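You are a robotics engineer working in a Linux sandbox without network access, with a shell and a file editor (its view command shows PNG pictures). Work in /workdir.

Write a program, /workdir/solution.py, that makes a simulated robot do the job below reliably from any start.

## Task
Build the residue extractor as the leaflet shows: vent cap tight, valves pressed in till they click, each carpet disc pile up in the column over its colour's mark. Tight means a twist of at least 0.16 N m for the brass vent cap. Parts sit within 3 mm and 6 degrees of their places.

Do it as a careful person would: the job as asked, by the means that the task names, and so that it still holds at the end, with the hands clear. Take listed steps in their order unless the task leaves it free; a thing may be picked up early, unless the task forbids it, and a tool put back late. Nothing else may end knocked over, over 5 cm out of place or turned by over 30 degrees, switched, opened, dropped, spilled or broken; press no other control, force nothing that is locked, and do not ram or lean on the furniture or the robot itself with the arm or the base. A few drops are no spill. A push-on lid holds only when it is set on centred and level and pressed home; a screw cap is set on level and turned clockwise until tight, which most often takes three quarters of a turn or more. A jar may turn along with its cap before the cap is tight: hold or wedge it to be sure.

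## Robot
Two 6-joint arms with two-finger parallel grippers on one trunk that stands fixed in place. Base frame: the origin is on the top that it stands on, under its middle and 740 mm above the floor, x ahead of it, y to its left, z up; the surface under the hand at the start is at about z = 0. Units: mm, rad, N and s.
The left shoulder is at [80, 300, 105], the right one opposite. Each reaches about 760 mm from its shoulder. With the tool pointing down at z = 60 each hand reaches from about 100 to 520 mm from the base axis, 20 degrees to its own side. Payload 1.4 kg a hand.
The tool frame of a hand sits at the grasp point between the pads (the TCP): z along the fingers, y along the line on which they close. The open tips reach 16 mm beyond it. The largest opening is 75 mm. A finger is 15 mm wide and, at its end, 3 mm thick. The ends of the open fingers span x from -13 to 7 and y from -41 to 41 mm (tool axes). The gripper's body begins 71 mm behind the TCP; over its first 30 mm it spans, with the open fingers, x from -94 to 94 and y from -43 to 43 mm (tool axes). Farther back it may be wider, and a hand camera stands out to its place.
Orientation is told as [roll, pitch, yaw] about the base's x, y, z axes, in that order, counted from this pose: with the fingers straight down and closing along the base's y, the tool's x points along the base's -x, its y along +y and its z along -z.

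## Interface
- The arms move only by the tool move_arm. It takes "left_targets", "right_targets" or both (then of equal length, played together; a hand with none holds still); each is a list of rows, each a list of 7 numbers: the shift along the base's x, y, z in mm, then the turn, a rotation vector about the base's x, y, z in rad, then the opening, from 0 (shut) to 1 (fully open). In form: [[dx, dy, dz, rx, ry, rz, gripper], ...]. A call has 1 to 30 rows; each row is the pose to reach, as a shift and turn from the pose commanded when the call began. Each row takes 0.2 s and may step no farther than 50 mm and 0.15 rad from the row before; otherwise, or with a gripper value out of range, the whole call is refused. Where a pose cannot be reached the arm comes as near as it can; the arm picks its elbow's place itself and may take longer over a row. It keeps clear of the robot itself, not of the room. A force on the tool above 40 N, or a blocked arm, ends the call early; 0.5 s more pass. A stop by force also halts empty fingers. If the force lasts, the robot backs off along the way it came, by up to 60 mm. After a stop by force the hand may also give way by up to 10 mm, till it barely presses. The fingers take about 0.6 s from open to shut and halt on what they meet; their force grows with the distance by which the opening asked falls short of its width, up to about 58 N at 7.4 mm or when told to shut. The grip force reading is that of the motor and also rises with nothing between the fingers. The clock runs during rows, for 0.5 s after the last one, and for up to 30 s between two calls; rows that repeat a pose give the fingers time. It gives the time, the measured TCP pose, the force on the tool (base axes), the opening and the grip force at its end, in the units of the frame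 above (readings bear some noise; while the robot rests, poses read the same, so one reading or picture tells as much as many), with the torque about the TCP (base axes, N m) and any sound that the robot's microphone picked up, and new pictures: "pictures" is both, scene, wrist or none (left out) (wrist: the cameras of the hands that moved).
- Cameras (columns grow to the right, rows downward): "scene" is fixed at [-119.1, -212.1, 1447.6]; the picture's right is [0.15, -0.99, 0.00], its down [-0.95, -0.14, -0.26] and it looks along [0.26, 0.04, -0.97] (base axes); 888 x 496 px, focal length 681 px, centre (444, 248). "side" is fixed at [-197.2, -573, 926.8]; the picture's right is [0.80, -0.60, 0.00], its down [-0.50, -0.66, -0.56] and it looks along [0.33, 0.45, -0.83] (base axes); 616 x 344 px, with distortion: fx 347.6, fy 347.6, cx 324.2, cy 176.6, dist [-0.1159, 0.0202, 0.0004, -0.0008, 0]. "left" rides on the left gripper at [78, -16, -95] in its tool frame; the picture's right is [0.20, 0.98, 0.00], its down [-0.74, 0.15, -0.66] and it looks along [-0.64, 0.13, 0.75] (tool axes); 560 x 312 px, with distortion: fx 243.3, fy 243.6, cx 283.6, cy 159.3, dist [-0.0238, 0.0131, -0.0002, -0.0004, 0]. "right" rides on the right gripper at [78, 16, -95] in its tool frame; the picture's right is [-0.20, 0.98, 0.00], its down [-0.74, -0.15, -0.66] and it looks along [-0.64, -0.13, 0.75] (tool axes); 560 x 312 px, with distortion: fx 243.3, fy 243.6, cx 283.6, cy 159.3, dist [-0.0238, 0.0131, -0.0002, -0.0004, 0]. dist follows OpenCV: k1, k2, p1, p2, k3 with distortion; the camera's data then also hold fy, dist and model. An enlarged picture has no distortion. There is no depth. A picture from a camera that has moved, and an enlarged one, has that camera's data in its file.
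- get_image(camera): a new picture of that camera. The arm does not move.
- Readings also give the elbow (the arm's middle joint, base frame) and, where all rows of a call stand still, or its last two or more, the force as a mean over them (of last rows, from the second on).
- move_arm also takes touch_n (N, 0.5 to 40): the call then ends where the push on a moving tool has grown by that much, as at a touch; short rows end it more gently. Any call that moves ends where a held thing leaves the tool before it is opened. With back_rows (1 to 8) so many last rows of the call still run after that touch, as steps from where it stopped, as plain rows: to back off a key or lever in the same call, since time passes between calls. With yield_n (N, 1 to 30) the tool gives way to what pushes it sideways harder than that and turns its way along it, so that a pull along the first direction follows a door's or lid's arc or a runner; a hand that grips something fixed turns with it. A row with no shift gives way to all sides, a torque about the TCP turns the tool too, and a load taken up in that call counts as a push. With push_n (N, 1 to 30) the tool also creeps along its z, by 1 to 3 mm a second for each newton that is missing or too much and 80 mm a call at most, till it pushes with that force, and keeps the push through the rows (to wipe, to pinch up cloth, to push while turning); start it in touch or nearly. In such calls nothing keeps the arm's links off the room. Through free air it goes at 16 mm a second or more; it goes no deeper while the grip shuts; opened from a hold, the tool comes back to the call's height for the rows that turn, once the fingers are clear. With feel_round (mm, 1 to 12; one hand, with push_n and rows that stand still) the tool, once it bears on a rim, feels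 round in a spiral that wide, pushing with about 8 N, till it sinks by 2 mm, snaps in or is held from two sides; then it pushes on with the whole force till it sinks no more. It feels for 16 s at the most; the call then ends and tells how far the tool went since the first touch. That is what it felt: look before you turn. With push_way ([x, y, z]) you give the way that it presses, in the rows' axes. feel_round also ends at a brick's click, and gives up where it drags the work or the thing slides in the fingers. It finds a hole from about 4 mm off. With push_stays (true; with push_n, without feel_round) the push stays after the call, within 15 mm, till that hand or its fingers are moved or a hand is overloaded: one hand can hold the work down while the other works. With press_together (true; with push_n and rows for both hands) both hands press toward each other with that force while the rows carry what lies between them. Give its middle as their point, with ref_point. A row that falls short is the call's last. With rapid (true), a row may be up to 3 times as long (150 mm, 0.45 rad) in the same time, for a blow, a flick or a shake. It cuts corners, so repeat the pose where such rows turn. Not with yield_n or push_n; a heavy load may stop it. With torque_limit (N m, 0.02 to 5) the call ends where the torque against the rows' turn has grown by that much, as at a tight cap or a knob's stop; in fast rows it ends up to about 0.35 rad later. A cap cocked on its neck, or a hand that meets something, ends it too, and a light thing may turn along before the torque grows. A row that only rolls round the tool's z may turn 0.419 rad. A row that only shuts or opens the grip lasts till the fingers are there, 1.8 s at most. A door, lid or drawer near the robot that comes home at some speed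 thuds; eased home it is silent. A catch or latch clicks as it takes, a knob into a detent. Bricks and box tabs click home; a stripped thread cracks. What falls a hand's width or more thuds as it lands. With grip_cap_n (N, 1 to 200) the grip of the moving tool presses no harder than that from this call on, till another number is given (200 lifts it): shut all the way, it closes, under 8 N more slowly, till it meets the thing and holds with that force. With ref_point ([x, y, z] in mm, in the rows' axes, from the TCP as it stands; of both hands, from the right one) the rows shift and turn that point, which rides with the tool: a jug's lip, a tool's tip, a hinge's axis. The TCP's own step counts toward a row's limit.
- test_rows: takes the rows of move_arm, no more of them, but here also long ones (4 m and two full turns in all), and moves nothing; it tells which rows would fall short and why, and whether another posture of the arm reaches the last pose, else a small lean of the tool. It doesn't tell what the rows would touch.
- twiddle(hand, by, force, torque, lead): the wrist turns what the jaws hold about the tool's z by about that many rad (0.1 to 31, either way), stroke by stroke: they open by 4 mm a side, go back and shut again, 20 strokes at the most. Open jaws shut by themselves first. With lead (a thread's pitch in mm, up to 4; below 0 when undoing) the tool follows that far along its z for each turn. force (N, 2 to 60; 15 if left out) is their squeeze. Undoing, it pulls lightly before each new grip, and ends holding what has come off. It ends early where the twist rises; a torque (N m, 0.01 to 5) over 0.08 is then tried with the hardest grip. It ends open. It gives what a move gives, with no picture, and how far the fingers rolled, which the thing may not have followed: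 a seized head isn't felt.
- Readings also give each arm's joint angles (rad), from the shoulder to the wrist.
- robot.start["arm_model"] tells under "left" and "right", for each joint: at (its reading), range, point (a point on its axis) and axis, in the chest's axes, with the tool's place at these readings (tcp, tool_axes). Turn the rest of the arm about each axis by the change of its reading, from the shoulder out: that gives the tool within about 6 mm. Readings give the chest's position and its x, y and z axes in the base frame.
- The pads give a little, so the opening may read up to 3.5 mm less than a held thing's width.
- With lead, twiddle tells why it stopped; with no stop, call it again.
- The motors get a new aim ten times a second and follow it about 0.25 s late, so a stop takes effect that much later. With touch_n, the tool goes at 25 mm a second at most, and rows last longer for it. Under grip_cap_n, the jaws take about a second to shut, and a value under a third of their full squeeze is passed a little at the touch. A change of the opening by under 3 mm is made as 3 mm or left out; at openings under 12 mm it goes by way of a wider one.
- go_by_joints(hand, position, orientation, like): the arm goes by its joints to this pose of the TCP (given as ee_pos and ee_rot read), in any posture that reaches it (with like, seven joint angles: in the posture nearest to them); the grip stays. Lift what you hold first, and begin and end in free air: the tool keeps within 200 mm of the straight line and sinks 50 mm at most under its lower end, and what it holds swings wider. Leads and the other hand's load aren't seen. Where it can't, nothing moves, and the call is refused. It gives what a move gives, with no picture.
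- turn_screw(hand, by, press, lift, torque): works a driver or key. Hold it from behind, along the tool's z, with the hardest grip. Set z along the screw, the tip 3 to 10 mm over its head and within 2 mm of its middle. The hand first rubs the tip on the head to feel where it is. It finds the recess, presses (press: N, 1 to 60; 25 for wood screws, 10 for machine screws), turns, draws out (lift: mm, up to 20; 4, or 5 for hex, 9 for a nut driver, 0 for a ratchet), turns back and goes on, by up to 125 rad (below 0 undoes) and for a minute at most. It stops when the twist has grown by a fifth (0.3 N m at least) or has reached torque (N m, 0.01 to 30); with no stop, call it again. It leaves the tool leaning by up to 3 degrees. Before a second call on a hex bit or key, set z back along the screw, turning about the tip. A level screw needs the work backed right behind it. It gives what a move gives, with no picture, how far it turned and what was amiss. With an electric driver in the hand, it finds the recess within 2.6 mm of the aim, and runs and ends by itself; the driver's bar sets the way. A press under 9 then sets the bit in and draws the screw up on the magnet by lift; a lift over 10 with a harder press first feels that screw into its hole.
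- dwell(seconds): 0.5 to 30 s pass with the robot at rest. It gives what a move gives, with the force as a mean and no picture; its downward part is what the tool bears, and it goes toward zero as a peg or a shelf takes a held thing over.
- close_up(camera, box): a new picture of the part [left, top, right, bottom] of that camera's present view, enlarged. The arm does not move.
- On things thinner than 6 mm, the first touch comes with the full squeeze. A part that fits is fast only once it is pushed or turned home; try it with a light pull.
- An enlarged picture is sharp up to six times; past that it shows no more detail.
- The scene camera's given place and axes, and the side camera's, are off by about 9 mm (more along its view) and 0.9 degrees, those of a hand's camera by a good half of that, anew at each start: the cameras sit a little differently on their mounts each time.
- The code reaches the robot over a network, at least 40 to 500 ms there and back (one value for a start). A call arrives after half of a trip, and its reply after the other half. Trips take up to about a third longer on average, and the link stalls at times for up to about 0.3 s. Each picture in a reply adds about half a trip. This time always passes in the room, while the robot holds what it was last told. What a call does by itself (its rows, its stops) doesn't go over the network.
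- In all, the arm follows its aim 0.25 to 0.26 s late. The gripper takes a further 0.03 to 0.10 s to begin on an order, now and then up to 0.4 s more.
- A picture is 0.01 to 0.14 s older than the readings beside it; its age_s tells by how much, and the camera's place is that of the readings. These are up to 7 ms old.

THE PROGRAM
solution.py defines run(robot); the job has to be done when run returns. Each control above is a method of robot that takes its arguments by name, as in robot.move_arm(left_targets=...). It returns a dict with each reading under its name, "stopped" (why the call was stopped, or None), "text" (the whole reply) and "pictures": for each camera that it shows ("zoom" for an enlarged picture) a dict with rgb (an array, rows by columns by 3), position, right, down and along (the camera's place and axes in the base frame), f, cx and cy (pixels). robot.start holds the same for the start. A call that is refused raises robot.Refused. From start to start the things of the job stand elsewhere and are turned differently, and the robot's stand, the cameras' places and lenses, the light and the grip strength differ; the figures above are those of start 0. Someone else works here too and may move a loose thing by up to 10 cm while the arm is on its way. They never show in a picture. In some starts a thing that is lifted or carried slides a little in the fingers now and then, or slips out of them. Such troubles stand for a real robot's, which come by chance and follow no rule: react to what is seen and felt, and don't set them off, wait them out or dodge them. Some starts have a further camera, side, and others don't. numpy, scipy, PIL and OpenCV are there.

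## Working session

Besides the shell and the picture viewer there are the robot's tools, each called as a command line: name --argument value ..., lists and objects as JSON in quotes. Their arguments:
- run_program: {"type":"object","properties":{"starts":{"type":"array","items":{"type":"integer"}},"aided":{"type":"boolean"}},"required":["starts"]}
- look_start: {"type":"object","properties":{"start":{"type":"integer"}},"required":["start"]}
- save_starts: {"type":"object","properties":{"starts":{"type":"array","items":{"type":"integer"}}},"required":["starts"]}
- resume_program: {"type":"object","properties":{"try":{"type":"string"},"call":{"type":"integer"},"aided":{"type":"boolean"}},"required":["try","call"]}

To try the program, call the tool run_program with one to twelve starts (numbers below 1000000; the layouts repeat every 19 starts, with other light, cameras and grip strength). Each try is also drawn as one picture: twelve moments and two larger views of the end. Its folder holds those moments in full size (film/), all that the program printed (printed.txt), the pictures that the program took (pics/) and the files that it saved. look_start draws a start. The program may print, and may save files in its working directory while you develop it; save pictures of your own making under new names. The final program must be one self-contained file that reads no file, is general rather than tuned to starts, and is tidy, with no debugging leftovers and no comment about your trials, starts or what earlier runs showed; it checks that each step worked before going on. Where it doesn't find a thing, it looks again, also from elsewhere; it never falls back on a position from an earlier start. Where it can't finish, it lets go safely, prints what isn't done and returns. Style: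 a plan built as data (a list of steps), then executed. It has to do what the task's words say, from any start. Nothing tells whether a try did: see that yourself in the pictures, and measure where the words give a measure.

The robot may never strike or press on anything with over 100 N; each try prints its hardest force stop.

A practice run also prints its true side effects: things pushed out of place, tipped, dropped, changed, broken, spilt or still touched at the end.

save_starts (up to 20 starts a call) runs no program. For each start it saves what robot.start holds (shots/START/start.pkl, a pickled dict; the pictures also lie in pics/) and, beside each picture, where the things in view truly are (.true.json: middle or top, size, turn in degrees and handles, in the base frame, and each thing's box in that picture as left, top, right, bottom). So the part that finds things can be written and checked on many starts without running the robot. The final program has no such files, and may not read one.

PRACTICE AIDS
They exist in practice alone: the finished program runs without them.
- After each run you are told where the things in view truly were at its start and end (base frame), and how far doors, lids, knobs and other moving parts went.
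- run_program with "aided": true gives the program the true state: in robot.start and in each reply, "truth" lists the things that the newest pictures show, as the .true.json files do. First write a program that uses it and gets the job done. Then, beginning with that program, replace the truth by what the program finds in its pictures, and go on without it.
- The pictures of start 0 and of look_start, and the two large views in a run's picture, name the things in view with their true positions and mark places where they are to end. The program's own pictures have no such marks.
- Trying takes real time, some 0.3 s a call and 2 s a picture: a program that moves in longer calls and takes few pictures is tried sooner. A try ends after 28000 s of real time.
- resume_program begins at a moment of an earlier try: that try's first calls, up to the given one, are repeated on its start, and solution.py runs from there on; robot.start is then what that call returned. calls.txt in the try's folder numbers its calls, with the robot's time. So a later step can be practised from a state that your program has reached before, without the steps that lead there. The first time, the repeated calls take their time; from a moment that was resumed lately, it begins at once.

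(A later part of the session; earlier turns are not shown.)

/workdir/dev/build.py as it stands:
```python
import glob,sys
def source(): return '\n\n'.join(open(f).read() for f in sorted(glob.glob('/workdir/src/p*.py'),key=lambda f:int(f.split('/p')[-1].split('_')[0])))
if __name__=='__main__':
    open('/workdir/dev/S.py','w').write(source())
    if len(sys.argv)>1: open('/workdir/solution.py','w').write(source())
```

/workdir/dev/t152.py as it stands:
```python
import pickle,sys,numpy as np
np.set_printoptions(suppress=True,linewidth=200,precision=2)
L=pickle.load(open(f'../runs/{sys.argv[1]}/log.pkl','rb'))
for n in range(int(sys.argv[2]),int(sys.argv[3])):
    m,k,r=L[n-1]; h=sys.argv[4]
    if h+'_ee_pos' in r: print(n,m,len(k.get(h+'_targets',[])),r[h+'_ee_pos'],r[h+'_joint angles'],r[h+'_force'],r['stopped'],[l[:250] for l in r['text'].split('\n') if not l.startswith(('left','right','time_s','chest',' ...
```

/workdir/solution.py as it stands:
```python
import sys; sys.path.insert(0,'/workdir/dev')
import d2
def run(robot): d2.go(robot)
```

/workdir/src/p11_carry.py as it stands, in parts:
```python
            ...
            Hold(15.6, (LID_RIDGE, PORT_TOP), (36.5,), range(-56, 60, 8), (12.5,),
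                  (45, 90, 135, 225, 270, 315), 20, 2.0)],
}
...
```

```bash
cd /workdir/dev; sed -i 's/^                  (45, 90, 135, 225, 270, 315), 20, 2.0)\],/                 (45, 90, 135, 225, 270, 315), 20, 2.0)],/' ../src/p11_carry.py; python t152.py 034_start329 718 727 left | cut -c1-170; python t152.py 034_start330 1296 1308 left | cut -c1-170; grep -n "TROUBLE" -B12 ../runs/034_start329/out.txt | grep -v " fit " | head -16 | cut -c1-160; cat ../src/p5_body.py | sed -n '/^def body_gap/,$p'
```

```text
718 move_arm 0 [312.0, -115.1, 155.0] [1.33, 0.319, 0.0, 2.026, -0.585, 2.634, -0.016] [-0.6, -0.6, -0.6] None []
719 go_by_joints 0 [311.8, -115.2, 155.0] [1.33, 0.319, 0.0, 2.026, -0.585, 2.635, -0.016] [0.4, -1.0, 0.4] None []
720 move_arm 23 [206.8, 165.4, 91.4] [0.846, -0.667, 0.0, 2.457, 0.796, 1.749, 0.201] [-1.3, 1.2, 0.5] None []
723 move_arm 8 [210.0, 167.5, 83.5] [0.838, -0.67, 0.0, 2.494, 0.756, 1.754, 0.185] [0.3, -3.8, 2.7] None []
724 go_by_joints 0 [209.8, 167.8, 83.6] [0.84, -0.672, 0.0, 2.494, 0.757, 1.756, 0.183] [1.5, -0.7, 0.9] None []
725 move_arm 5 [208.6, 169.1, 79.9] [0.838, -0.67, 0.0, 2.505, 0.756, 1.758, 0.185] [0.3, -2.2, 3.1] None []
726 move_arm 6 [210.1, 167.9, 92.2] [0.838, -0.648, 0.0, 2.443, 0.806, 1.759, 0.185] [-0.4, -1.9, -1.6] None []
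1296 go_by_joints 0 [299.6, 110.8, 264.0] [0.616, -0.227, 0.0, 1.562, 1.304, 1.22, -1.627] [-0.6, -0.3, 0.1] None []
1297 move_arm 0 [299.5, 110.8, 264.1] [0.616, -0.227, 0.0, 1.562, 1.304, 1.22, -1.627] [0.3, -0.4, 0.4] None []
1298 move_arm 0 [299.5, 110.8, 264.2] [0.616, -0.229, 0.0, 1.562, 1.304, 1.22, -1.627] [-0.3, -0.4, 0.1] None []
1299 go_by_joints 0 [299.9, 111.2, 264.1] [0.614, -0.227, 0.0, 1.562, 1.304, 1.22, -1.627] [-0.6, -0.4, -0.4] None []
1300 move_arm 30 [311.2, 94.0, 158.4] [0.473, 0.105, 0.0, 1.625, 1.169, 1.288, 0.564] [0.5, 0.3, 2.7] None []
1301 move_arm 30 [348.5, 83.2, 110.1] [0.396, 0.274, 0.0, 1.648, 1.187, 1.29, 1.576] [-7.8, 5.2, 13.0] None []
1302 move_arm 5 [348.7, 83.6, 110.0] [0.391, 0.278, 0.0, 1.646, 1.201, 1.281, 1.627] [-7.3, 8.3, 8.3] None []
1303 go_by_joints 0 [347.7, 84.0, 111.7] [0.389, 0.274, 0.0, 1.644, 1.206, 1.276, 1.623] [-0.9, 1.3, 2.3] None []
1304 move_arm 5 [348.7, 84.1, 109.9] [0.391, 0.278, 0.0, 1.646, 1.203, 1.281, 1.63] [-7.2, 8.0, 8.8] None []
1305 go_by_joints 0 [347.9, 84.1, 111.7] [0.389, 0.276, 0.0, 1.644, 1.208, 1.276, 1.628] [-0.8, 1.1, 3.3] None []
1306 go_by_joints 0 [347.9, 84.5, 112.0] [0.387, 0.276, 0.0, 1.642, 1.21, 1.276, 1.627] [-0.2, 0.9, 0.8] None []
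1307 move_arm 6 [348.7, 85.0, 129.6] [0.386, 0.274, 0.0, 1.574, 1.283, 1.274, 1.627] [1.6, 0.4, 0.8] None []
210-[137 247s]   ok  green carpet disc [175.00 -144.00 7.00] 0 err [ 2.9 -1.4 -1. ] 0.17 conf True green
211-[137 247s]   BAD teal flow valve [485.00 200.00 10.00] 90 err [ 9.8 -6.6 -0.5] 0.69 conf True 
212-[137 247s]   ok  teal flow valve [130.00 -110.00 10.00] 90 err [ 3.8 -0.4 -0.4] 1.02 conf True 
213-[137 247s] ===== set the vent cap on cpu 58.50
214-[137 247s]   PICK left cap@[567,140,8] final lean 40 h 10 cost 0.00 0.62
215-[142 264s]   recheck left cap@[567,140,8]
216-[143 264s]   confirm left cap@[567,140,8] 0.48
219-[148 270s]     steer [ 1.   0.  -3.8] [ 0.  -0.3  0.1] -> [ 0.3 -0.1  0.3] in 2
220-[149 272s]     pinch 26.20 of 27.40 F 16.40
221-[150 274s]   ! move_arm stopped in row 5 (left hand): the held thing left the tool; the commanded pose is now the measured one [stopped in row 5 (left hand)
222:[150 274s]   TROUBLE the left arm was stopped: stopped in row 5 (left hand): the held thing left the tool; the commanded pose is now the measured one
--
848-[711 1188s]     pushed [ -0.37  -0.82 -10.44] heard: snap
849-[711 1188s]   enter left [left right] <Seat> -> True
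850-[713 1191s] ===== put column 1 into its valve cpu 107.86
851-[715 1191s]   PICK left column@[223,141,43] final lean 40 h 60.50 cost 0.03 0.00
def body_gap(side, frames, shoulder):
    """How far an arm is from where the robot stops it, to keep clear of its body and the other shoulder."""
    hand = np.vstack([JAW_HULL, JAW_HULL[:6] * [1, -1, 1, 1], (80, -19 * side, -114, 28)])
    moving = np.vstack([carry_balls(frames[-1], hand), carry_balls(frames[3], WRIST_HULL)])
    body = np.vstack([KEEP_OUT, carry_balls(frames[0], TURRET_HULL), carry_balls(frames[1], UPPER_HULL),
                      shoulder - [0, 0, 0, 12]])
    return min(ball_gap(moving, body), ball_gap(carry_balls(frames[2], FOREARM), KEEP_OUT) - 4) - 2
```

```bash
cd /workdir; cp -r src src_bak9; cd dev; python build.py x; cd ..; wc -l solution.py; python -c "
import solution; print('ok', [n for n in dir(solution) if n=='run'])"; grep -n "open(\|import \|pickle\|snap\|DEBUG" solution.py | head -30
```

```text
3270 solution.py
ok ['run']
10:import itertools
11:import math
12:import re
13:from contextlib import contextmanager, suppress
14:from copy import copy
15:from dataclasses import dataclass, replace
16:from functools import cached_property, lru_cache, partial
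17:from types import SimpleNamespace
19:import cv2
20:import numpy as np
21:from scipy.linalg import eigh
22:from scipy.spatial import ConvexHull
23:from scipy.spatial.transform import Rotation
1731:        return bool(re.search("snap|click", self.sounds))
2789:    snaps: bool = False
2892:        prices = [[(3.0 if seat.snaps else 0.6) * max(0.0, (grip.lever / 240) ** 2 - 0.35)
2893:                   + 3.0 * (seat.snaps and grip.lean > 1.6) + 0.5 * max(0.0, 4.5 - grip.tips)]
2896:                     push=USUAL_PUSH * seat.snaps, fine=True)
2970:        if seat.let_go > 5 and not seat.snaps:
3046:        """Lowers the load into the mouth of its seat, pushes it on if it has to snap in, and tells whether it is in."""
3052:        if seat.snaps and depth > 0.3 and aside < 2.5 and lean < 0.15:
3103:        firm = seat in self.filled and (not thing.small or seat.snaps and seat in self.fastened)
3202:    valves = [Seat("valve", lid, (x, 0, PORT_TOP), VALVE_SPIGOT, (1.5, 13), snaps=True) for x in STATIONS]
```

run_program --starts '[335,336,337,338,339,340,341,342,343,344,345,346]'

```text
start 335: the program ran to its end; ended at 2085 s after 2047 calls; force stops 0; side effects: none; picture: runs/035_start335/film.png
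truly, at the start (base frame, mm): orange vial rack middle [430.0, 20.0, 31.0], turned -90.0 degrees; white extractor lid middle [392.0, -192.0, 21.0], turned -89.0 degrees; collecting vial middle [351.0, -444.0, 28.0], turned -113.0 degrees; filter column middle [83.0, 111.0, 34.0], turned 95.0 degrees; blue carpet disc middle [231.0, -421.0, 7.0], turned -109.0 degrees; collecting vial middle [498.0, -324.0, 28.0], turned -164.0 degrees; filter column middle [300.0, 203.0, 19.0], turned -115.0 degrees; yellow carpet disc middle [450.0, -331.0, 7.0], turned 54.0 degrees; collecting vial middle [159.0, -150.0, 28.0], turned 136.0 degrees; filter column middle [82.0, 7.0, 34.0], turned -142.0 degrees; red carpet disc middle [295.0, -275.0, 7.0], turned 99.0 degrees; collecting vial middle [152.0, -390.0, 28.0], turned 41.0 degrees; filter column middle [308.0, 91.0, 34.0], turned -154.0 degrees; green carpet disc middle [104.0, -171.0, 7.0], turned 11.0 degrees; teal flow valve middle [367.0, 102.0, 10.0], turned -28.0 degrees; teal flow valve middle [115.0, 177.0, 10.0], turned -30.0 degrees
truly, at the end (base frame, mm): orange vial rack middle [289.0, -61.0, 46.0], turned -90.0 degrees; white extractor lid middle [290.0, -60.0, 101.0], turned -90.0 degrees; collecting vial middle [289.0, -81.0, 47.0], turned 10.0 degrees; filter column middle [290.0, -40.0, 164.0], turned 81.0 degrees; blue carpet disc middle [289.0, 0.0, 195.0], turned 29.0 degrees; filter column middle [291.0, -120.0, 164.0], turned 140.0 degrees; yellow carpet disc middle [290.0, -40.0, 195.0], turned 98.0 degrees; collecting vial middle [289.0, -1.0, 47.0], turned 119.0 degrees; filter column middle [290.0, -80.0, 164.0], turned 146.0 degrees; red carpet disc middle [291.0, -80.0, 195.0], turned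 144.0 degrees; collecting vial middle [290.0, -121.0, 47.0], turned 113.0 degrees; filter column middle [290.0, 0.0, 164.0], turned -152.0 degrees; green carpet disc middle [292.0, -121.0, 195.0], turned 71.0 degrees; teal flow valve middle [290.0, -40.0, 127.0], turned 178.0 degrees; teal flow valve middle [290.0, 0.0, 127.0], turned 152.0 degrees; teal flow valve middle [290.0, -80.0, 127.0], turned -180.0 degrees
Trouble: the disc does not sit right
Trouble: the fingers did not close on the disc as they should
The extractor is built.

start 336: the program ran to its end; ended at 2051 s after 1727 calls; force stops 0; side effects: none; picture: runs/035_start336/film.png
truly, at the start (base frame, mm): orange vial rack middle [435.0, 16.0, 31.0], turned -96.0 degrees; white extractor lid middle [414.0, -193.0, 21.0], turned -93.0 degrees; collecting vial middle [167.0, -53.0, 28.0], turned -78.0 degrees; filter column middle [393.0, 328.0, 34.0], turned -18.0 degrees; blue carpet disc middle [151.0, -253.0, 7.0], turned -1.0 degrees; collecting vial middle [77.0, -12.0, 28.0], turned 71.0 degrees; filter column middle [459.0, 220.0, 34.0], turned 171.0 degrees; yellow carpet disc middle [326.0, -319.0, 7.0], turned -166.0 degrees; collecting vial middle [361.0, -68.0, 28.0], turned 91.0 degrees; filter column middle [124.0, 128.0, 34.0], turned -92.0 degrees; red carpet disc middle [361.0, -428.0, 7.0], turned -64.0 degrees; collecting vial middle [64.0, -158.0, 28.0], turned 146.0 degrees; filter column middle [271.0, 107.0, 34.0], turned 81.0 degrees; green carpet disc middle [296.0, -469.0, 7.0], turned 24.0 degrees; teal flow valve middle [351.0, 82.0, 10.0], turned 16.0 degrees; teal flow valve middle [343.0, 135.0, 10.0], turned 143.0 degrees
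truly, at the end (base frame, mm): orange vial rack middle [289.0, -60.0, 46.0], turned -90.0 degrees; white extractor lid middle [290.0, -60.0, 101.0], turned -90.0 degrees; filter column middle [290.0, -80.0, 164.0], turned -109.0 degrees; blue carpet disc middle [290.0, 1.0, 195.0], turned -152.0 degrees; filter column middle [290.0, -40.0, 164.0], turned 110.0 degrees; yellow carpet disc middle [290.0, -41.0, 195.0], turned -31.0 degrees; filter column middle [291.0, -120.0, 164.0], turned -107.0 degrees; red carpet disc middle [291.0, -80.0, 195.0], turned 12.0 degrees; filter column middle [290.0, 0.0, 164.0], turned 79.0 degrees; green carpet disc middle [291.0, -120.0, 195.0], turned 97.0 degrees; teal flow valve middle [290.0, -40.0, 127.0], turned 165.0 degrees; teal flow valve middle [291.0, -120.0, 127.0], turned 141.0 degrees; teal flow valve middle [290.0, -80.0, 127.0], turned -179.0 degrees; teal flow valve middle [290.0, 0.0, 127.0], turned 167.0 degrees; brass vent cap middle [290.0, -200.0, 89.0], turned -69.0 degrees; disc stand middle [338.0, -353.0, 9.0], turned -89.0 degrees
Trouble: the valve would not go in
Trouble: the disc is no longer where it was
The extractor is built.

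start 337: the program ran to its end; ended at 1628 s after 1569 calls; force stops 0; side effects: none; picture: runs/035_start337/film.png
truly, at the start (base frame, mm): orange vial rack middle [442.0, -224.0, 31.0], turned -93.0 degrees; white extractor lid middle [428.0, -442.0, 21.0], turned -86.0 degrees; collecting vial middle [322.0, -715.0, 28.0], turned -66.0 degrees; filter column middle [503.0, -20.0, 34.0], turned 2.0 degrees; blue carpet disc middle [148.0, -493.0, 7.0], turned 168.0 degrees; collecting vial middle [409.0, -685.0, 28.0], turned -2.0 degrees; filter column middle [257.0, -41.0, 42.0], turned 136.0 degrees; yellow carpet disc middle [268.0, -634.0, 15.0], turned -28.0 degrees; collecting vial middle [103.0, -564.0, 28.0], turned 33.0 degrees; filter column middle [288.0, -132.0, 34.0], turned 47.0 degrees; red carpet disc middle [333.0, -524.0, 7.0], turned 26.0 degrees; collecting vial middle [176.0, -290.0, 28.0], turned -97.0 degrees; filter column middle [362.0, -140.0, 34.0], turned -159.0 degrees; green carpet disc middle [107.0, -506.0, 7.0], turned 136.0 degrees; teal flow valve middle [128.0, -216.0, 10.0], turned 148.0 degrees; teal flow valve middle [235.0, 19.0, 11.0], turned 144.0 degrees
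truly, at the end (base frame, mm): orange vial rack middle [289.0, -309.0, 46.0], turned -90.0 degrees; white extractor lid middle [291.0, -310.0, 101.0], turned -90.0 degrees; collecting vial middle [289.0, -290.0, 47.0], turned -86.0 degrees; filter column middle [291.0, -250.0, 164.0], turned -14.0 degrees; blue carpet disc middle [292.0, -250.0, 195.0], turned -99.0 degrees; filter column middle [291.0, -290.0, 164.0], turned 151.0 degrees; yellow carpet disc middle [292.0, -290.0, 195.0], turned 31.0 degrees; collecting vial middle [289.0, -249.0, 47.0], turned 106.0 degrees; filter column middle [291.0, -370.0, 164.0], turned 63.0 degrees; red carpet disc middle [292.0, -330.0, 195.0], turned 55.0 degrees; filter column middle [291.0, -330.0, 164.0], turned -142.0 degrees; green carpet disc middle [292.0, -370.0, 195.0], turned -146.0 degrees; teal flow valve middle [291.0, -370.0, 127.0], turned -134.0 degrees; teal flow valve middle [291.0, -250.0, 127.0], turned 105.0 degrees; teal flow valve middle [291.0, -330.0, 127.0], turned -109.0 degrees; teal flow valve middle [291.0, -290.0, 127.0], turned -135.0 degrees
Trouble: there is no room for the fingers at the valve
The extractor is built.

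start 338: the program ran to its end; ended at 1705 s after 1107 calls; force stops 0; side effects: none; picture: runs/035_start338/film.png
truly, at the start (base frame, mm): orange vial rack middle [411.0, -1.0, 31.0], turned -91.0 degrees; white extractor lid middle [447.0, -228.0, 21.0], turned -92.0 degrees; collecting vial middle [187.0, 26.0, 28.0], turned 92.0 degrees; filter column middle [132.0, 34.0, 34.0], turned 59.0 degrees; blue carpet disc middle [371.0, -233.0, 7.0], turned -6.0 degrees; collecting vial middle [420.0, -472.0, 28.0], turned -169.0 degrees; filter column middle [219.0, 76.0, 34.0], turned 16.0 degrees; yellow carpet disc middle [253.0, -389.0, 7.0], turned -75.0 degrees; collecting vial middle [89.0, -137.0, 28.0], turned 36.0 degrees; filter column middle [196.0, 297.0, 34.0], turned 31.0 degrees; red carpet disc middle [417.0, -518.0, 7.0], turned -119.0 degrees; collecting vial middle [362.0, -382.0, 28.0], turned -45.0 degrees; filter column middle [484.0, 31.0, 34.0], turned -175.0 degrees; green carpet disc middle [235.0, -328.0, 7.0], turned 8.0 degrees; teal flow valve middle [289.0, 53.0, 10.0], turned 20.0 degrees; teal flow valve middle [324.0, 251.0, 10.0], turned -113.0 degrees
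truly, at the end (base frame, mm): orange vial rack middle [290.0, -111.0, 46.0], turned -90.0 degrees; white extractor lid middle [290.0, -111.0, 101.0], turned -90.0 degrees; collecting vial middle [290.0, -170.0, 47.0], turned 62.0 degrees; filter column middle [291.0, -50.0, 164.0], turned 27.0 degrees; blue carpet disc middle [291.0, -50.0, 195.0], turned -52.0 degrees; collecting vial middle [290.0, -131.0, 47.0], turned -49.0 degrees; filter column middle [290.0, -130.0, 164.0], turned 15.0 degrees; yellow carpet disc middle [291.0, -90.0, 195.0], turned 42.0 degrees; collecting vial middle [289.0, -91.0, 47.0], turned 63.0 degrees; filter column middle [290.0, -170.0, 164.0], turned -14.0 degrees; red carpet disc middle [291.0, -130.0, 195.0], turned -59.0 degrees; collecting vial middle [290.0, -51.0, 47.0], turned -31.0 degrees; filter column middle [291.0, -90.0, 164.0], turned 124.0 degrees; green carpet disc middle [290.0, -170.0, 195.0], turned 83.0 degrees; teal flow valve middle [290.0, -51.0, 127.0], turned 133.0 degrees; teal flow valve middle [290.0, -131.0, 127.0], turned 149.0 degrees
The extractor is built.

start 339: the program ran to its end; ended at 1705 s after 1584 calls; force stops 0; side effects: none; picture: runs/035_start339/film.png
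truly, at the start (base frame, mm): orange vial rack middle [440.0, -121.0, 31.0], turned -83.0 degrees; white extractor lid middle [434.0, -349.0, 21.0], turned -92.0 degrees; collecting vial middle [329.0, -425.0, 28.0], turned 2.0 degrees; filter column middle [361.0, -5.0, 34.0], turned -36.0 degrees; blue carpet disc middle [359.0, -314.0, 7.0], turned -171.0 degrees; collecting vial middle [312.0, -586.0, 28.0], turned -169.0 degrees; filter column middle [119.0, -28.0, 34.0], turned 40.0 degrees; yellow carpet disc middle [410.0, -575.0, 7.0], turned 17.0 degrees; collecting vial middle [133.0, -172.0, 28.0], turned 133.0 degrees; filter column middle [167.0, -118.0, 34.0], turned 63.0 degrees; collecting vial middle [547.0, -478.0, 28.0], turned -93.0 degrees; filter column middle [216.0, -31.0, 34.0], turned -52.0 degrees; green carpet disc middle [152.0, -581.0, 7.0], turned -98.0 degrees; teal flow valve middle [231.0, 185.0, 10.0], turned 116.0 degrees; teal flow valve middle [468.0, 96.0, 10.0], turned -54.0 degrees; teal flow valve middle [307.0, 152.0, 10.0], turned -163.0 degrees
truly, at the end (base frame, mm): orange vial rack middle [289.0, -211.0, 46.0], turned -90.0 degrees; white extractor lid middle [290.0, -210.0, 101.0], turned 90.0 degrees; filter column middle [290.0, -150.0, 164.0], turned -53.0 degrees; blue carpet disc middle [290.0, -149.0, 195.0], turned 69.0 degrees; filter column middle [291.0, -230.0, 164.0], turned 25.0 degrees; yellow carpet disc middle [291.0, -190.0, 195.0], turned 78.0 degrees; filter column middle [291.0, -270.0, 164.0], turned 80.0 degrees; red carpet disc middle [292.0, -230.0, 195.0], turned 62.0 degrees; filter column middle [291.0, -190.0, 164.0], turned -35.0 degrees; green carpet disc middle [292.0, -270.0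, 195.0], turned -7.0 degrees; teal flow valve middle [290.0, -150.0, 127.0], turned 117.0 degrees; teal flow valve middle [290.0, -230.0, 127.0], turned 148.0 degrees; teal flow valve middle [290.0, -190.0, 127.0], turned 166.0 degrees; teal flow valve middle [291.0, -270.0, 127.0], turned -154.0 degrees; brass vent cap middle [290.0, -350.0, 89.0], turned 96.0 degrees; disc stand middle [290.0, -530.0, 9.0], turned -90.0 degrees
Trouble: the cap is no longer where it was
Trouble: there is no room for the fingers at the cap
Trouble: the disc is no longer where it was
The extractor is built.

start 340: the program ran to its end; ended at 1386 s after 1123 calls; force stops 0; side effects: none; picture: runs/035_start340/film.png
truly, at the start (base frame, mm): orange vial rack middle [456.0, -63.0, 31.0], turned 136.0 degrees; white extractor lid middle [637.0, -201.0, 21.0], turned -46.0 degrees; collecting vial middle [602.0, -263.0, 28.0], turned 74.0 degrees; filter column middle [282.0, 99.0, 34.0], turned 164.0 degrees; blue carpet disc middle [641.0, -540.0, 7.0], turned -26.0 degrees; collecting vial middle [759.0, -435.0, 28.0], turned 157.0 degrees; filter column middle [375.0, 147.0, 34.0], turned 124.0 degrees; yellow carpet disc middle [493.0, -473.0, 7.0], turned -119.0 degrees; collecting vial middle [344.0, -377.0, 28.0], turned 70.0 degrees; filter column middle [284.0, 199.0, 34.0], turned -16.0 degrees; red carpet disc middle [465.0, -396.0, 7.0], turned 136.0 degrees; collecting vial middle [496.0, -559.0, 28.0], turned -127.0 degrees; filter column middle [190.0, 42.0, 13.0], turned -117.0 degrees; green carpet disc middle [731.0, -336.0, 15.0], turned 175.0 degrees; teal flow valve middle [268.0, -99.0, 10.0], turned 100.0 degrees; teal flow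 valve middle [140.0, 55.0, 10.0], turned 126.0 degrees
truly, at the end (base frame, mm): orange vial rack middle [423.0, -226.0, 46.0], turned 135.0 degrees; white extractor lid middle [637.0, -201.0, 21.0], turned -46.0 degrees; collecting vial middle [409.0, -213.0, 47.0], turned 59.0 degrees; filter column middle [282.0, 99.0, 34.0], turned 164.0 degrees; blue carpet disc middle [641.0, -540.0, 7.0], turned -26.0 degrees; collecting vial middle [759.0, -434.0, 28.0], turned 157.0 degrees; filter column middle [375.0, 147.0, 34.0], turned 124.0 degrees; yellow carpet disc middle [493.0, -473.0, 7.0], turned -119.0 degrees; collecting vial middle [437.0, -240.0, 47.0], turned 98.0 degrees; filter column middle [284.0, 199.0, 34.0], turned -16.0 degrees; red carpet disc middle [465.0, -396.0, 7.0], turned 136.0 degrees; collecting vial middle [381.0, -184.0, 47.0], turned -53.0 degrees; filter column middle [190.0, 42.0, 13.0], turned -117.0 degrees; green carpet disc middle [731.0, -336.0, 15.0], turned 175.0 degrees; teal flow valve middle [268.0, -99.0, 10.0], turned 100.0 degrees; teal flow valve middle [140.0, 55.0, 10.0], turned 126.0 degrees
Trouble: the rack is no longer where it was
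Trouble: the vial is no longer where it was
Trouble: the vial is no longer where it was
Trouble: the vial is no longer where it was
Trouble: the vial is no longer where it was
Trouble: the vial is no longer where it was
Trouble: the vial is no longer where it was
Trouble: the vial is no longer where it was
Trouble: the fingers have missed the vial
Trouble: the vial is no longer where it was
Trouble: the vial is no longer where it was
Trouble: the vial is no longer where it was
Trouble: the vial is no longer where it was
Trouble: the vial is no longer where it was
Not done: put vial 4 into the rack; put the lid on; set valve 1 into its port; press valve 1 in till it clicks; set valve 2 into its port; press valve 2 in till it clicks; set valve 3 into its port; press valve 3 in till it clicks; set valve 4 into its port; press valve 4 in till it clicks; put column 1 into its valve; put column 2 into its valve; put column 3 into its valve; put column 4 into its valve; put the blue disc into its column; put the yellow disc into its column; put the red disc into its column; put the green disc into its column

start 341: the program ran to its end; ended at 1924 s after 1274 calls; force stops 0; side effects: none; picture: runs/035_start341/film.png
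truly, at the start (base frame, mm): orange vial rack middle [431.0, -21.0, 31.0], turned -67.0 degrees; white extractor lid middle [419.0, -239.0, 21.0], turned -112.0 degrees; collecting vial middle [163.0, -147.0, 28.0], turned 113.0 degrees; filter column middle [478.0, 155.0, 34.0], turned -101.0 degrees; blue carpet disc middle [336.0, -500.0, 7.0], turned -50.0 degrees; collecting vial middle [456.0, -399.0, 28.0], turned 102.0 degrees; filter column middle [472.0, 255.0, 34.0], turned -79.0 degrees; yellow carpet disc middle [282.0, -379.0, 7.0], turned -177.0 degrees; collecting vial middle [124.0, -477.0, 28.0], turned -113.0 degrees; filter column middle [267.0, 60.0, 34.0], turned -140.0 degrees; red carpet disc middle [169.0, -382.0, 7.0], turned 124.0 degrees; collecting vial middle [199.0, -322.0, 28.0], turned 132.0 degrees; filter column middle [446.0, 128.0, 12.0], turned 81.0 degrees; green carpet disc middle [261.0, -521.0, 7.0], turned -124.0 degrees; teal flow valve middle [271.0, 165.0, 17.0], turned -89.0 degrees; teal flow valve middle [192.0, 220.0, 10.0], turned 144.0 degrees
truly, at the end (base frame, mm): white extractor lid middle [290.0, -111.0, 101.0], turned -90.0 degrees; filter column middle [290.0, -91.0, 164.0], turned -164.0 degrees; blue carpet disc middle [290.0, -50.0, 195.0], turned 39.0 degrees; filter column middle [290.0, -130.0, 164.0], turned -170.0 degrees; yellow carpet disc middle [291.0, -90.0, 195.0], turned -118.0 degrees; filter column middle [290.0, -50.0, 164.0], turned -150.0 degrees; red carpet disc middle [291.0, -130.0, 195.0], turned 6.0 degrees; filter column middle [290.0, -169.0, 164.0], turned 126.0 degrees; green carpet disc middle [290.0, -168.0, 195.0], turned -48.0 degrees; teal flow valve middle [290.0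, -131.0, 127.0], turned 172.0 degrees; teal flow valve middle [290.0, -91.0, 127.0], turned 155.0 degrees; teal flow valve middle [290.0, -51.0, 127.0], turned 122.0 degrees; teal flow valve middle [290.0, -170.0, 127.0], turned 174.0 degrees; brass vent cap middle [290.0, -250.0, 89.0], turned 66.0 degrees; disc stand middle [290.0, -430.0, 9.0], turned -90.0 degrees; residue extractor middle [278.0, -140.0, 46.0], turned -90.0 degrees
Trouble: the left arm did not get where it was sent
Trouble: the left arm did not get where it was sent
The extractor is built.

start 342: the program ran to its end; ended at 1678 s after 1681 calls; force stops 0; side effects: none; picture: runs/035_start342/film.png
truly, at the start (base frame, mm): orange vial rack middle [435.0, -8.0, 31.0], turned -83.0 degrees; white extractor lid middle [452.0, -270.0, 21.0], turned -80.0 degrees; collecting vial middle [157.0, -217.0, 28.0], turned -144.0 degrees; filter column middle [489.0, 264.0, 34.0], turned -159.0 degrees; blue carpet disc middle [206.0, -507.0, 7.0], turned -50.0 degrees; collecting vial middle [134.0, -425.0, 28.0], turned 143.0 degrees; filter column middle [402.0, 263.0, 34.0], turned 126.0 degrees; yellow carpet disc middle [401.0, -402.0, 10.0], turned -180.0 degrees; collecting vial middle [139.0, -99.0, 28.0], turned 180.0 degrees; filter column middle [222.0, 36.0, 34.0], turned -166.0 degrees; red carpet disc middle [454.0, -411.0, 7.0], turned -65.0 degrees; collecting vial middle [244.0, -337.0, 28.0], turned -111.0 degrees; filter column middle [95.0, 114.0, 34.0], turned 6.0 degrees; green carpet disc middle [420.0, -458.0, 7.0], turned 37.0 degrees; teal flow valve middle [179.0, -35.0, 10.0], turned -144.0 degrees; teal flow valve middle [318.0, 69.0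, 10.0], turned -85.0 degrees
truly, at the end (base frame, mm): orange vial rack middle [289.0, -109.0, 46.0], turned -90.0 degrees; white extractor lid middle [290.0, -109.0, 101.0], turned 90.0 degrees; collecting vial middle [288.0, -170.0, 47.0], turned -146.0 degrees; filter column middle [291.0, -88.0, 164.0], turned 122.0 degrees; blue carpet disc middle [291.0, -49.0, 195.0], turned 54.0 degrees; collecting vial middle [289.0, -129.0, 47.0], turned -34.0 degrees; filter column middle [291.0, -130.0, 164.0], turned 34.0 degrees; yellow carpet disc middle [291.0, -88.0, 195.0], turned 174.0 degrees; collecting vial middle [289.0, -89.0, 47.0], turned 163.0 degrees; filter column middle [291.0, -169.0, 164.0], turned 161.0 degrees; red carpet disc middle [290.0, -129.0, 195.0], turned -26.0 degrees; collecting vial middle [289.0, -50.0, 47.0], turned -78.0 degrees; filter column middle [291.0, -50.0, 164.0], turned -40.0 degrees; green carpet disc middle [291.0, -168.0, 195.0], turned 97.0 degrees; teal flow valve middle [290.0, -49.0, 127.0], turned 162.0 degrees; teal flow valve middle [291.0, -130.0, 127.0], turned -147.0 degrees
Trouble: the disc is no longer where it was
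The extractor is built.

start 343: the program ran to its end; ended at 2116 s after 2840 calls; force stops 0; side effects: none; picture: runs/035_start343/film.png
truly, at the start (base frame, mm): orange vial rack middle [410.0, 114.0, 31.0], turned 180.0 degrees; white extractor lid middle [419.0, -110.0, 21.0], turned 100.0 degrees; collecting vial middle [130.0, -394.0, 28.0], turned 101.0 degrees; filter column middle [158.0, 196.0, 34.0], turned 11.0 degrees; blue carpet disc middle [448.0, -434.0, 7.0], turned 69.0 degrees; collecting vial middle [170.0, -91.0, 28.0], turned 49.0 degrees; filter column middle [379.0, 254.0, 42.0], turned 3.0 degrees; yellow carpet disc middle [134.0, -163.0, 7.0], turned -53.0 degrees; collecting vial middle [287.0, -278.0, 28.0], turned 35.0 degrees; filter column middle [290.0, 343.0, 34.0], turned 121.0 degrees; red carpet disc middle [143.0, -348.0, 7.0], turned -48.0 degrees; collecting vial middle [456.0, -343.0, 28.0], turned 161.0 degrees; filter column middle [432.0, 38.0, 34.0], turned 137.0 degrees; green carpet disc middle [433.0, -243.0, 7.0], turned -98.0 degrees; teal flow valve middle [149.0, 14.0, 10.0], turned 5.0 degrees; teal flow valve middle [161.0, 267.0, 10.0], turned 85.0 degrees
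truly, at the end (base frame, mm): orange vial rack middle [289.0, -61.0, 46.0], turned 90.0 degrees; white extractor lid middle [291.0, -60.0, 101.0], turned 90.0 degrees; filter column middle [291.0, -120.0, 164.0], turned -18.0 degrees; blue carpet disc middle [291.0, 1.0, 195.0], turned 128.0 degrees; filter column middle [291.0, -80.0, 164.0], turned -94.0 degrees; yellow carpet disc middle [291.0, -39.0, 195.0], turned -38.0 degrees; filter column middle [291.0, -39.0, 164.0], turned 15.0 degrees; red carpet disc middle [291.0, -81.0, 195.0], turned 123.0 degrees; filter column middle [291.0, 1.0, 164.0], turned 108.0 degrees; green carpet disc middle [291.0, -119.0, 195.0], turned -69.0 degrees; teal flow valve middle [291.0, -40.0, 127.0], turned -96.0 degrees; teal flow valve middle [291.0, -120.0, 127.0], turned 180.0 degrees; teal flow valve middle [291.0, -80.0, 127.0], turned 63.0 degrees; teal flow valve middle [291.0, 0.0, 127.0], turned -119.0 degrees; brass vent cap middle [290.0, -200.0, 89.0], turned 78.0 degrees; disc stand middle [290.0, -380.0, 9.0], turned -90.0 degrees
Trouble: the valve is no longer where it was
Trouble: the disc has slid too far in the fingers
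The extractor is built.

start 344: the program ran to its end; ended at 2337 s after 1816 calls; force stops 0; side effects: none; picture: runs/035_start344/film.png
truly, at the start (base frame, mm): orange vial rack middle [410.0, -238.0, 31.0], turned 82.0 degrees; white extractor lid middle [237.0, -538.0, 21.0], turned 179.0 degrees; collecting vial middle [188.0, -310.0, 28.0], turned -87.0 degrees; filter column middle [139.0, -23.0, 34.0], turned 78.0 degrees; blue carpet disc middle [186.0, -720.0, 7.0], turned 176.0 degrees; collecting vial middle [122.0, -234.0, 28.0], turned 43.0 degrees; filter column middle [140.0, -133.0, 34.0], turned -167.0 degrees; yellow carpet disc middle [362.0, -465.0, 7.0], turned 147.0 degrees; collecting vial middle [98.0, -640.0, 28.0], turned -83.0 degrees; filter column middle [315.0, 72.0, 34.0], turned -168.0 degrees; red carpet disc middle [487.0, -557.0, 7.0], turned -175.0 degrees; collecting vial middle [276.0, -683.0, 28.0], turned -32.0 degrees; filter column middle [479.0, 22.0, 34.0], turned -60.0 degrees; green carpet disc middle [446.0, -417.0, 7.0], turned 75.0 degrees; teal flow valve middle [199.0, -72.0, 11.0], turned -90.0 degrees; teal flow valve middle [110.0, 41.0, 10.0], turned 119.0 degrees
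truly, at the end (base frame, mm): orange vial rack middle [289.0, -310.0, 46.0], turned 90.0 degrees; white extractor lid middle [291.0, -310.0, 101.0], turned 90.0 degrees; collecting vial middle [289.0, -290.0, 47.0], turned 49.0 degrees; filter column middle [291.0, -249.0, 164.0], turned 18.0 degrees; blue carpet disc middle [291.0, -249.0, 195.0], turned -93.0 degrees; filter column middle [291.0, -370.0, 164.0], turned -166.0 degrees; yellow carpet disc middle [292.0, -289.0, 195.0], turned 79.0 degrees; collecting vial middle [290.0, -370.0, 47.0], turned 7.0 degrees; filter column middle [291.0, -290.0, 164.0], turned 176.0 degrees; red carpet disc middle [292.0, -329.0, 195.0], turned -147.0 degrees; collecting vial middle [290.0, -250.0, 47.0], turned 29.0 degrees; filter column middle [291.0, -329.0, 164.0], turned -61.0 degrees; green carpet disc middle [291.0, -370.0, 195.0], turned 106.0 degrees; teal flow valve middle [291.0, -370.0, 127.0], turned -33.0 degrees; teal flow valve middle [291.0, -330.0, 127.0], turned -172.0 degrees; teal flow valve middle [291.0, -290.0, 127.0], turned -144.0 degrees
Trouble: the right arm did not get where it was sent
The extractor is built.

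start 345: the program ran to its end; ended at 2009 s after 2456 calls; force stops 0; side effects: none; picture: runs/035_start345/film.png
truly, at the start (base frame, mm): orange vial rack middle [378.0, -32.0, 31.0], turned -90.0 degrees; white extractor lid middle [425.0, -286.0, 21.0], turned -97.0 degrees; collecting vial middle [508.0, -495.0, 28.0], turned -108.0 degrees; filter column middle [230.0, 280.0, 34.0], turned -66.0 degrees; blue carpet disc middle [410.0, -442.0, 7.0], turned 85.0 degrees; collecting vial middle [121.0, -144.0, 28.0], turned -136.0 degrees; filter column middle [450.0, 74.0, 34.0], turned -19.0 degrees; yellow carpet disc middle [161.0, -423.0, 7.0], turned 132.0 degrees; collecting vial middle [503.0, -447.0, 28.0], turned 130.0 degrees; filter column middle [87.0, -2.0, 34.0], turned 123.0 degrees; red carpet disc middle [147.0, -471.0, 7.0], turned -155.0 degrees; collecting vial middle [444.0, -122.0, 28.0], turned 71.0 degrees; filter column middle [212.0, 118.0, 42.0], turned 98.0 degrees; green carpet disc middle [202.0, -393.0, 7.0], turned 66.0 degrees; teal flow valve middle [308.0, 259.0, 10.0], turned 128.0 degrees; teal flow valve middle [134.0, 201.0, 10.0], turned -168.0 degrees
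truly, at the end (base frame, mm): orange vial rack middle [289.0, -111.0, 46.0], turned -90.0 degrees; white extractor lid middle [291.0, -111.0, 101.0], turned -90.0 degrees; filter column middle [291.0, -170.0, 164.0], turned -68.0 degrees; blue carpet disc middle [291.0, -51.0, 195.0], turned -146.0 degrees; filter column middle [291.0, -51.0, 164.0], turned -3.0 degrees; yellow carpet disc middle [291.0, -91.0, 195.0], turned 173.0 degrees; filter column middle [291.0, -91.0, 164.0], turned 47.0 degrees; red carpet disc middle [291.0, -131.0, 195.0], turned -35.0 degrees; filter column middle [291.0, -131.0, 164.0], turned 81.0 degrees; green carpet disc middle [291.0, -170.0, 195.0], turned -176.0 degrees; teal flow valve middle [291.0, -131.0, 127.0], turned -166.0 degrees; teal flow valve middle [291.0, -171.0, 127.0], turned 177.0 degrees; teal flow valve middle [291.0, -51.0, 127.0], turned 140.0 degrees; teal flow valve middle [291.0, -91.0, 127.0], turned -179.0 degrees; brass vent cap middle [290.0, -250.0, 89.0], turned -76.0 degrees; disc stand middle [290.0, -430.0, 9.0], turned -90.0 degrees
Trouble: the valve is no longer where it was
Trouble: there is no room for the fingers at the valve
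The extractor is built.

start 346: the program ran to its end; ended at 1817 s after 1595 calls; force stops 0; side effects: none; picture: runs/035_start346/film.png
truly, at the start (base frame, mm): orange vial rack middle [390.0, -235.0, 31.0], turned 91.0 degrees; white extractor lid middle [444.0, -455.0, 21.0], turned -88.0 degrees; collecting vial middle [433.0, -589.0, 28.0], turned 156.0 degrees; filter column middle [241.0, 100.0, 34.0], turned -69.0 degrees; blue carpet disc middle [440.0, -677.0, 7.0], turned -137.0 degrees; collecting vial middle [186.0, -192.0, 28.0], turned -115.0 degrees; filter column middle [439.0, 115.0, 34.0], turned -64.0 degrees; yellow carpet disc middle [143.0, -383.0, 7.0], turned 173.0 degrees; filter column middle [93.0, -140.0, 11.0], turned 169.0 degrees; red carpet disc middle [235.0, -702.0, 7.0], turned -155.0 degrees; collecting vial middle [141.0, -293.0, 28.0], turned -168.0 degrees; filter column middle [176.0, 7.0, 11.0], turned -144.0 degrees; green carpet disc middle [374.0, -449.0, 7.0], turned 113.0 degrees; teal flow valve middle [457.0, -86.0, 10.0], turned -116.0 degrees; teal flow valve middle [135.0, -57.0, 10.0], turned 62.0 degrees; teal flow valve middle [312.0, 55.0, 10.0], turned -164.0 degrees
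truly, at the end (base frame, mm): orange vial rack middle [289.0, -311.0, 46.0], turned 90.0 degrees; white extractor lid middle [291.0, -310.0, 101.0], turned -90.0 degrees; collecting vial middle [290.0, -331.0, 47.0], turned 111.0 degrees; filter column middle [292.0, -291.0, 164.0], turned -86.0 degrees; blue carpet disc middle [290.0, -251.0, 195.0], turned -78.0 degrees; collecting vial middle [289.0, -251.0, 47.0], turned -132.0 degrees; filter column middle [290.0, -250.0, 164.0], turned -95.0 degrees; yellow carpet disc middle [293.0, -291.0, 195.0], turned -172.0 degrees; filter column middle [291.0, -330.0, 164.0], turned 176.0 degrees; red carpet disc middle [290.0, -331.0, 195.0], turned -91.0 degrees; collecting vial middle [289.0, -371.0, 47.0], turned -76.0 degrees; filter column middle [291.0, -370.0, 164.0], turned -5.0 degrees; green carpet disc middle [292.0, -369.0, 195.0], turned 56.0 degrees; teal flow valve middle [291.0, -250.0, 127.0], turned 150.0 degrees; teal flow valve middle [291.0, -290.0, 127.0], turned 83.0 degrees; teal flow valve middle [291.0, -370.0, 127.0], turned -110.0 degrees
The extractor is built.
```

```bash
cd /workdir; cp solution.py dev/solution_035.py; ls runs/035_start337 runs/035_start337/film; ls runs/035_start337/pics | tail -8; ls runs/035_start337/pics | wc -l; cat runs/035_start337/printed.txt; head -5 runs/035_start337/calls.txt; grep -n -i "twiddle\|torque" runs/035_start337/calls.txt | head
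```

```text
runs/035_start337:
calls.txt
film
film.png
pics
printed.txt
solution.py

runs/035_start337/film:
00_0s.png
01_48s.png
02_89s.png
03_158s.png
04_250s.png
05_401s.png
06_553s.png
07_721s.png
08_880s.png
09_1092s.png
10_1346s.png
11_1628s.png
976_right.json
976_right.png
977_zoom.json
977_zoom.png
986_left.json
986_left.png
987_zoom.json
987_zoom.png
882
Trouble: there is no room for the fingers at the valve
The extractor is built.
1 0.9 s go_by_joints
2 1.7 s go_by_joints
3 13.1 s go_by_joints
4 16.3 s move_arm
5 17.1 s go_by_joints
```

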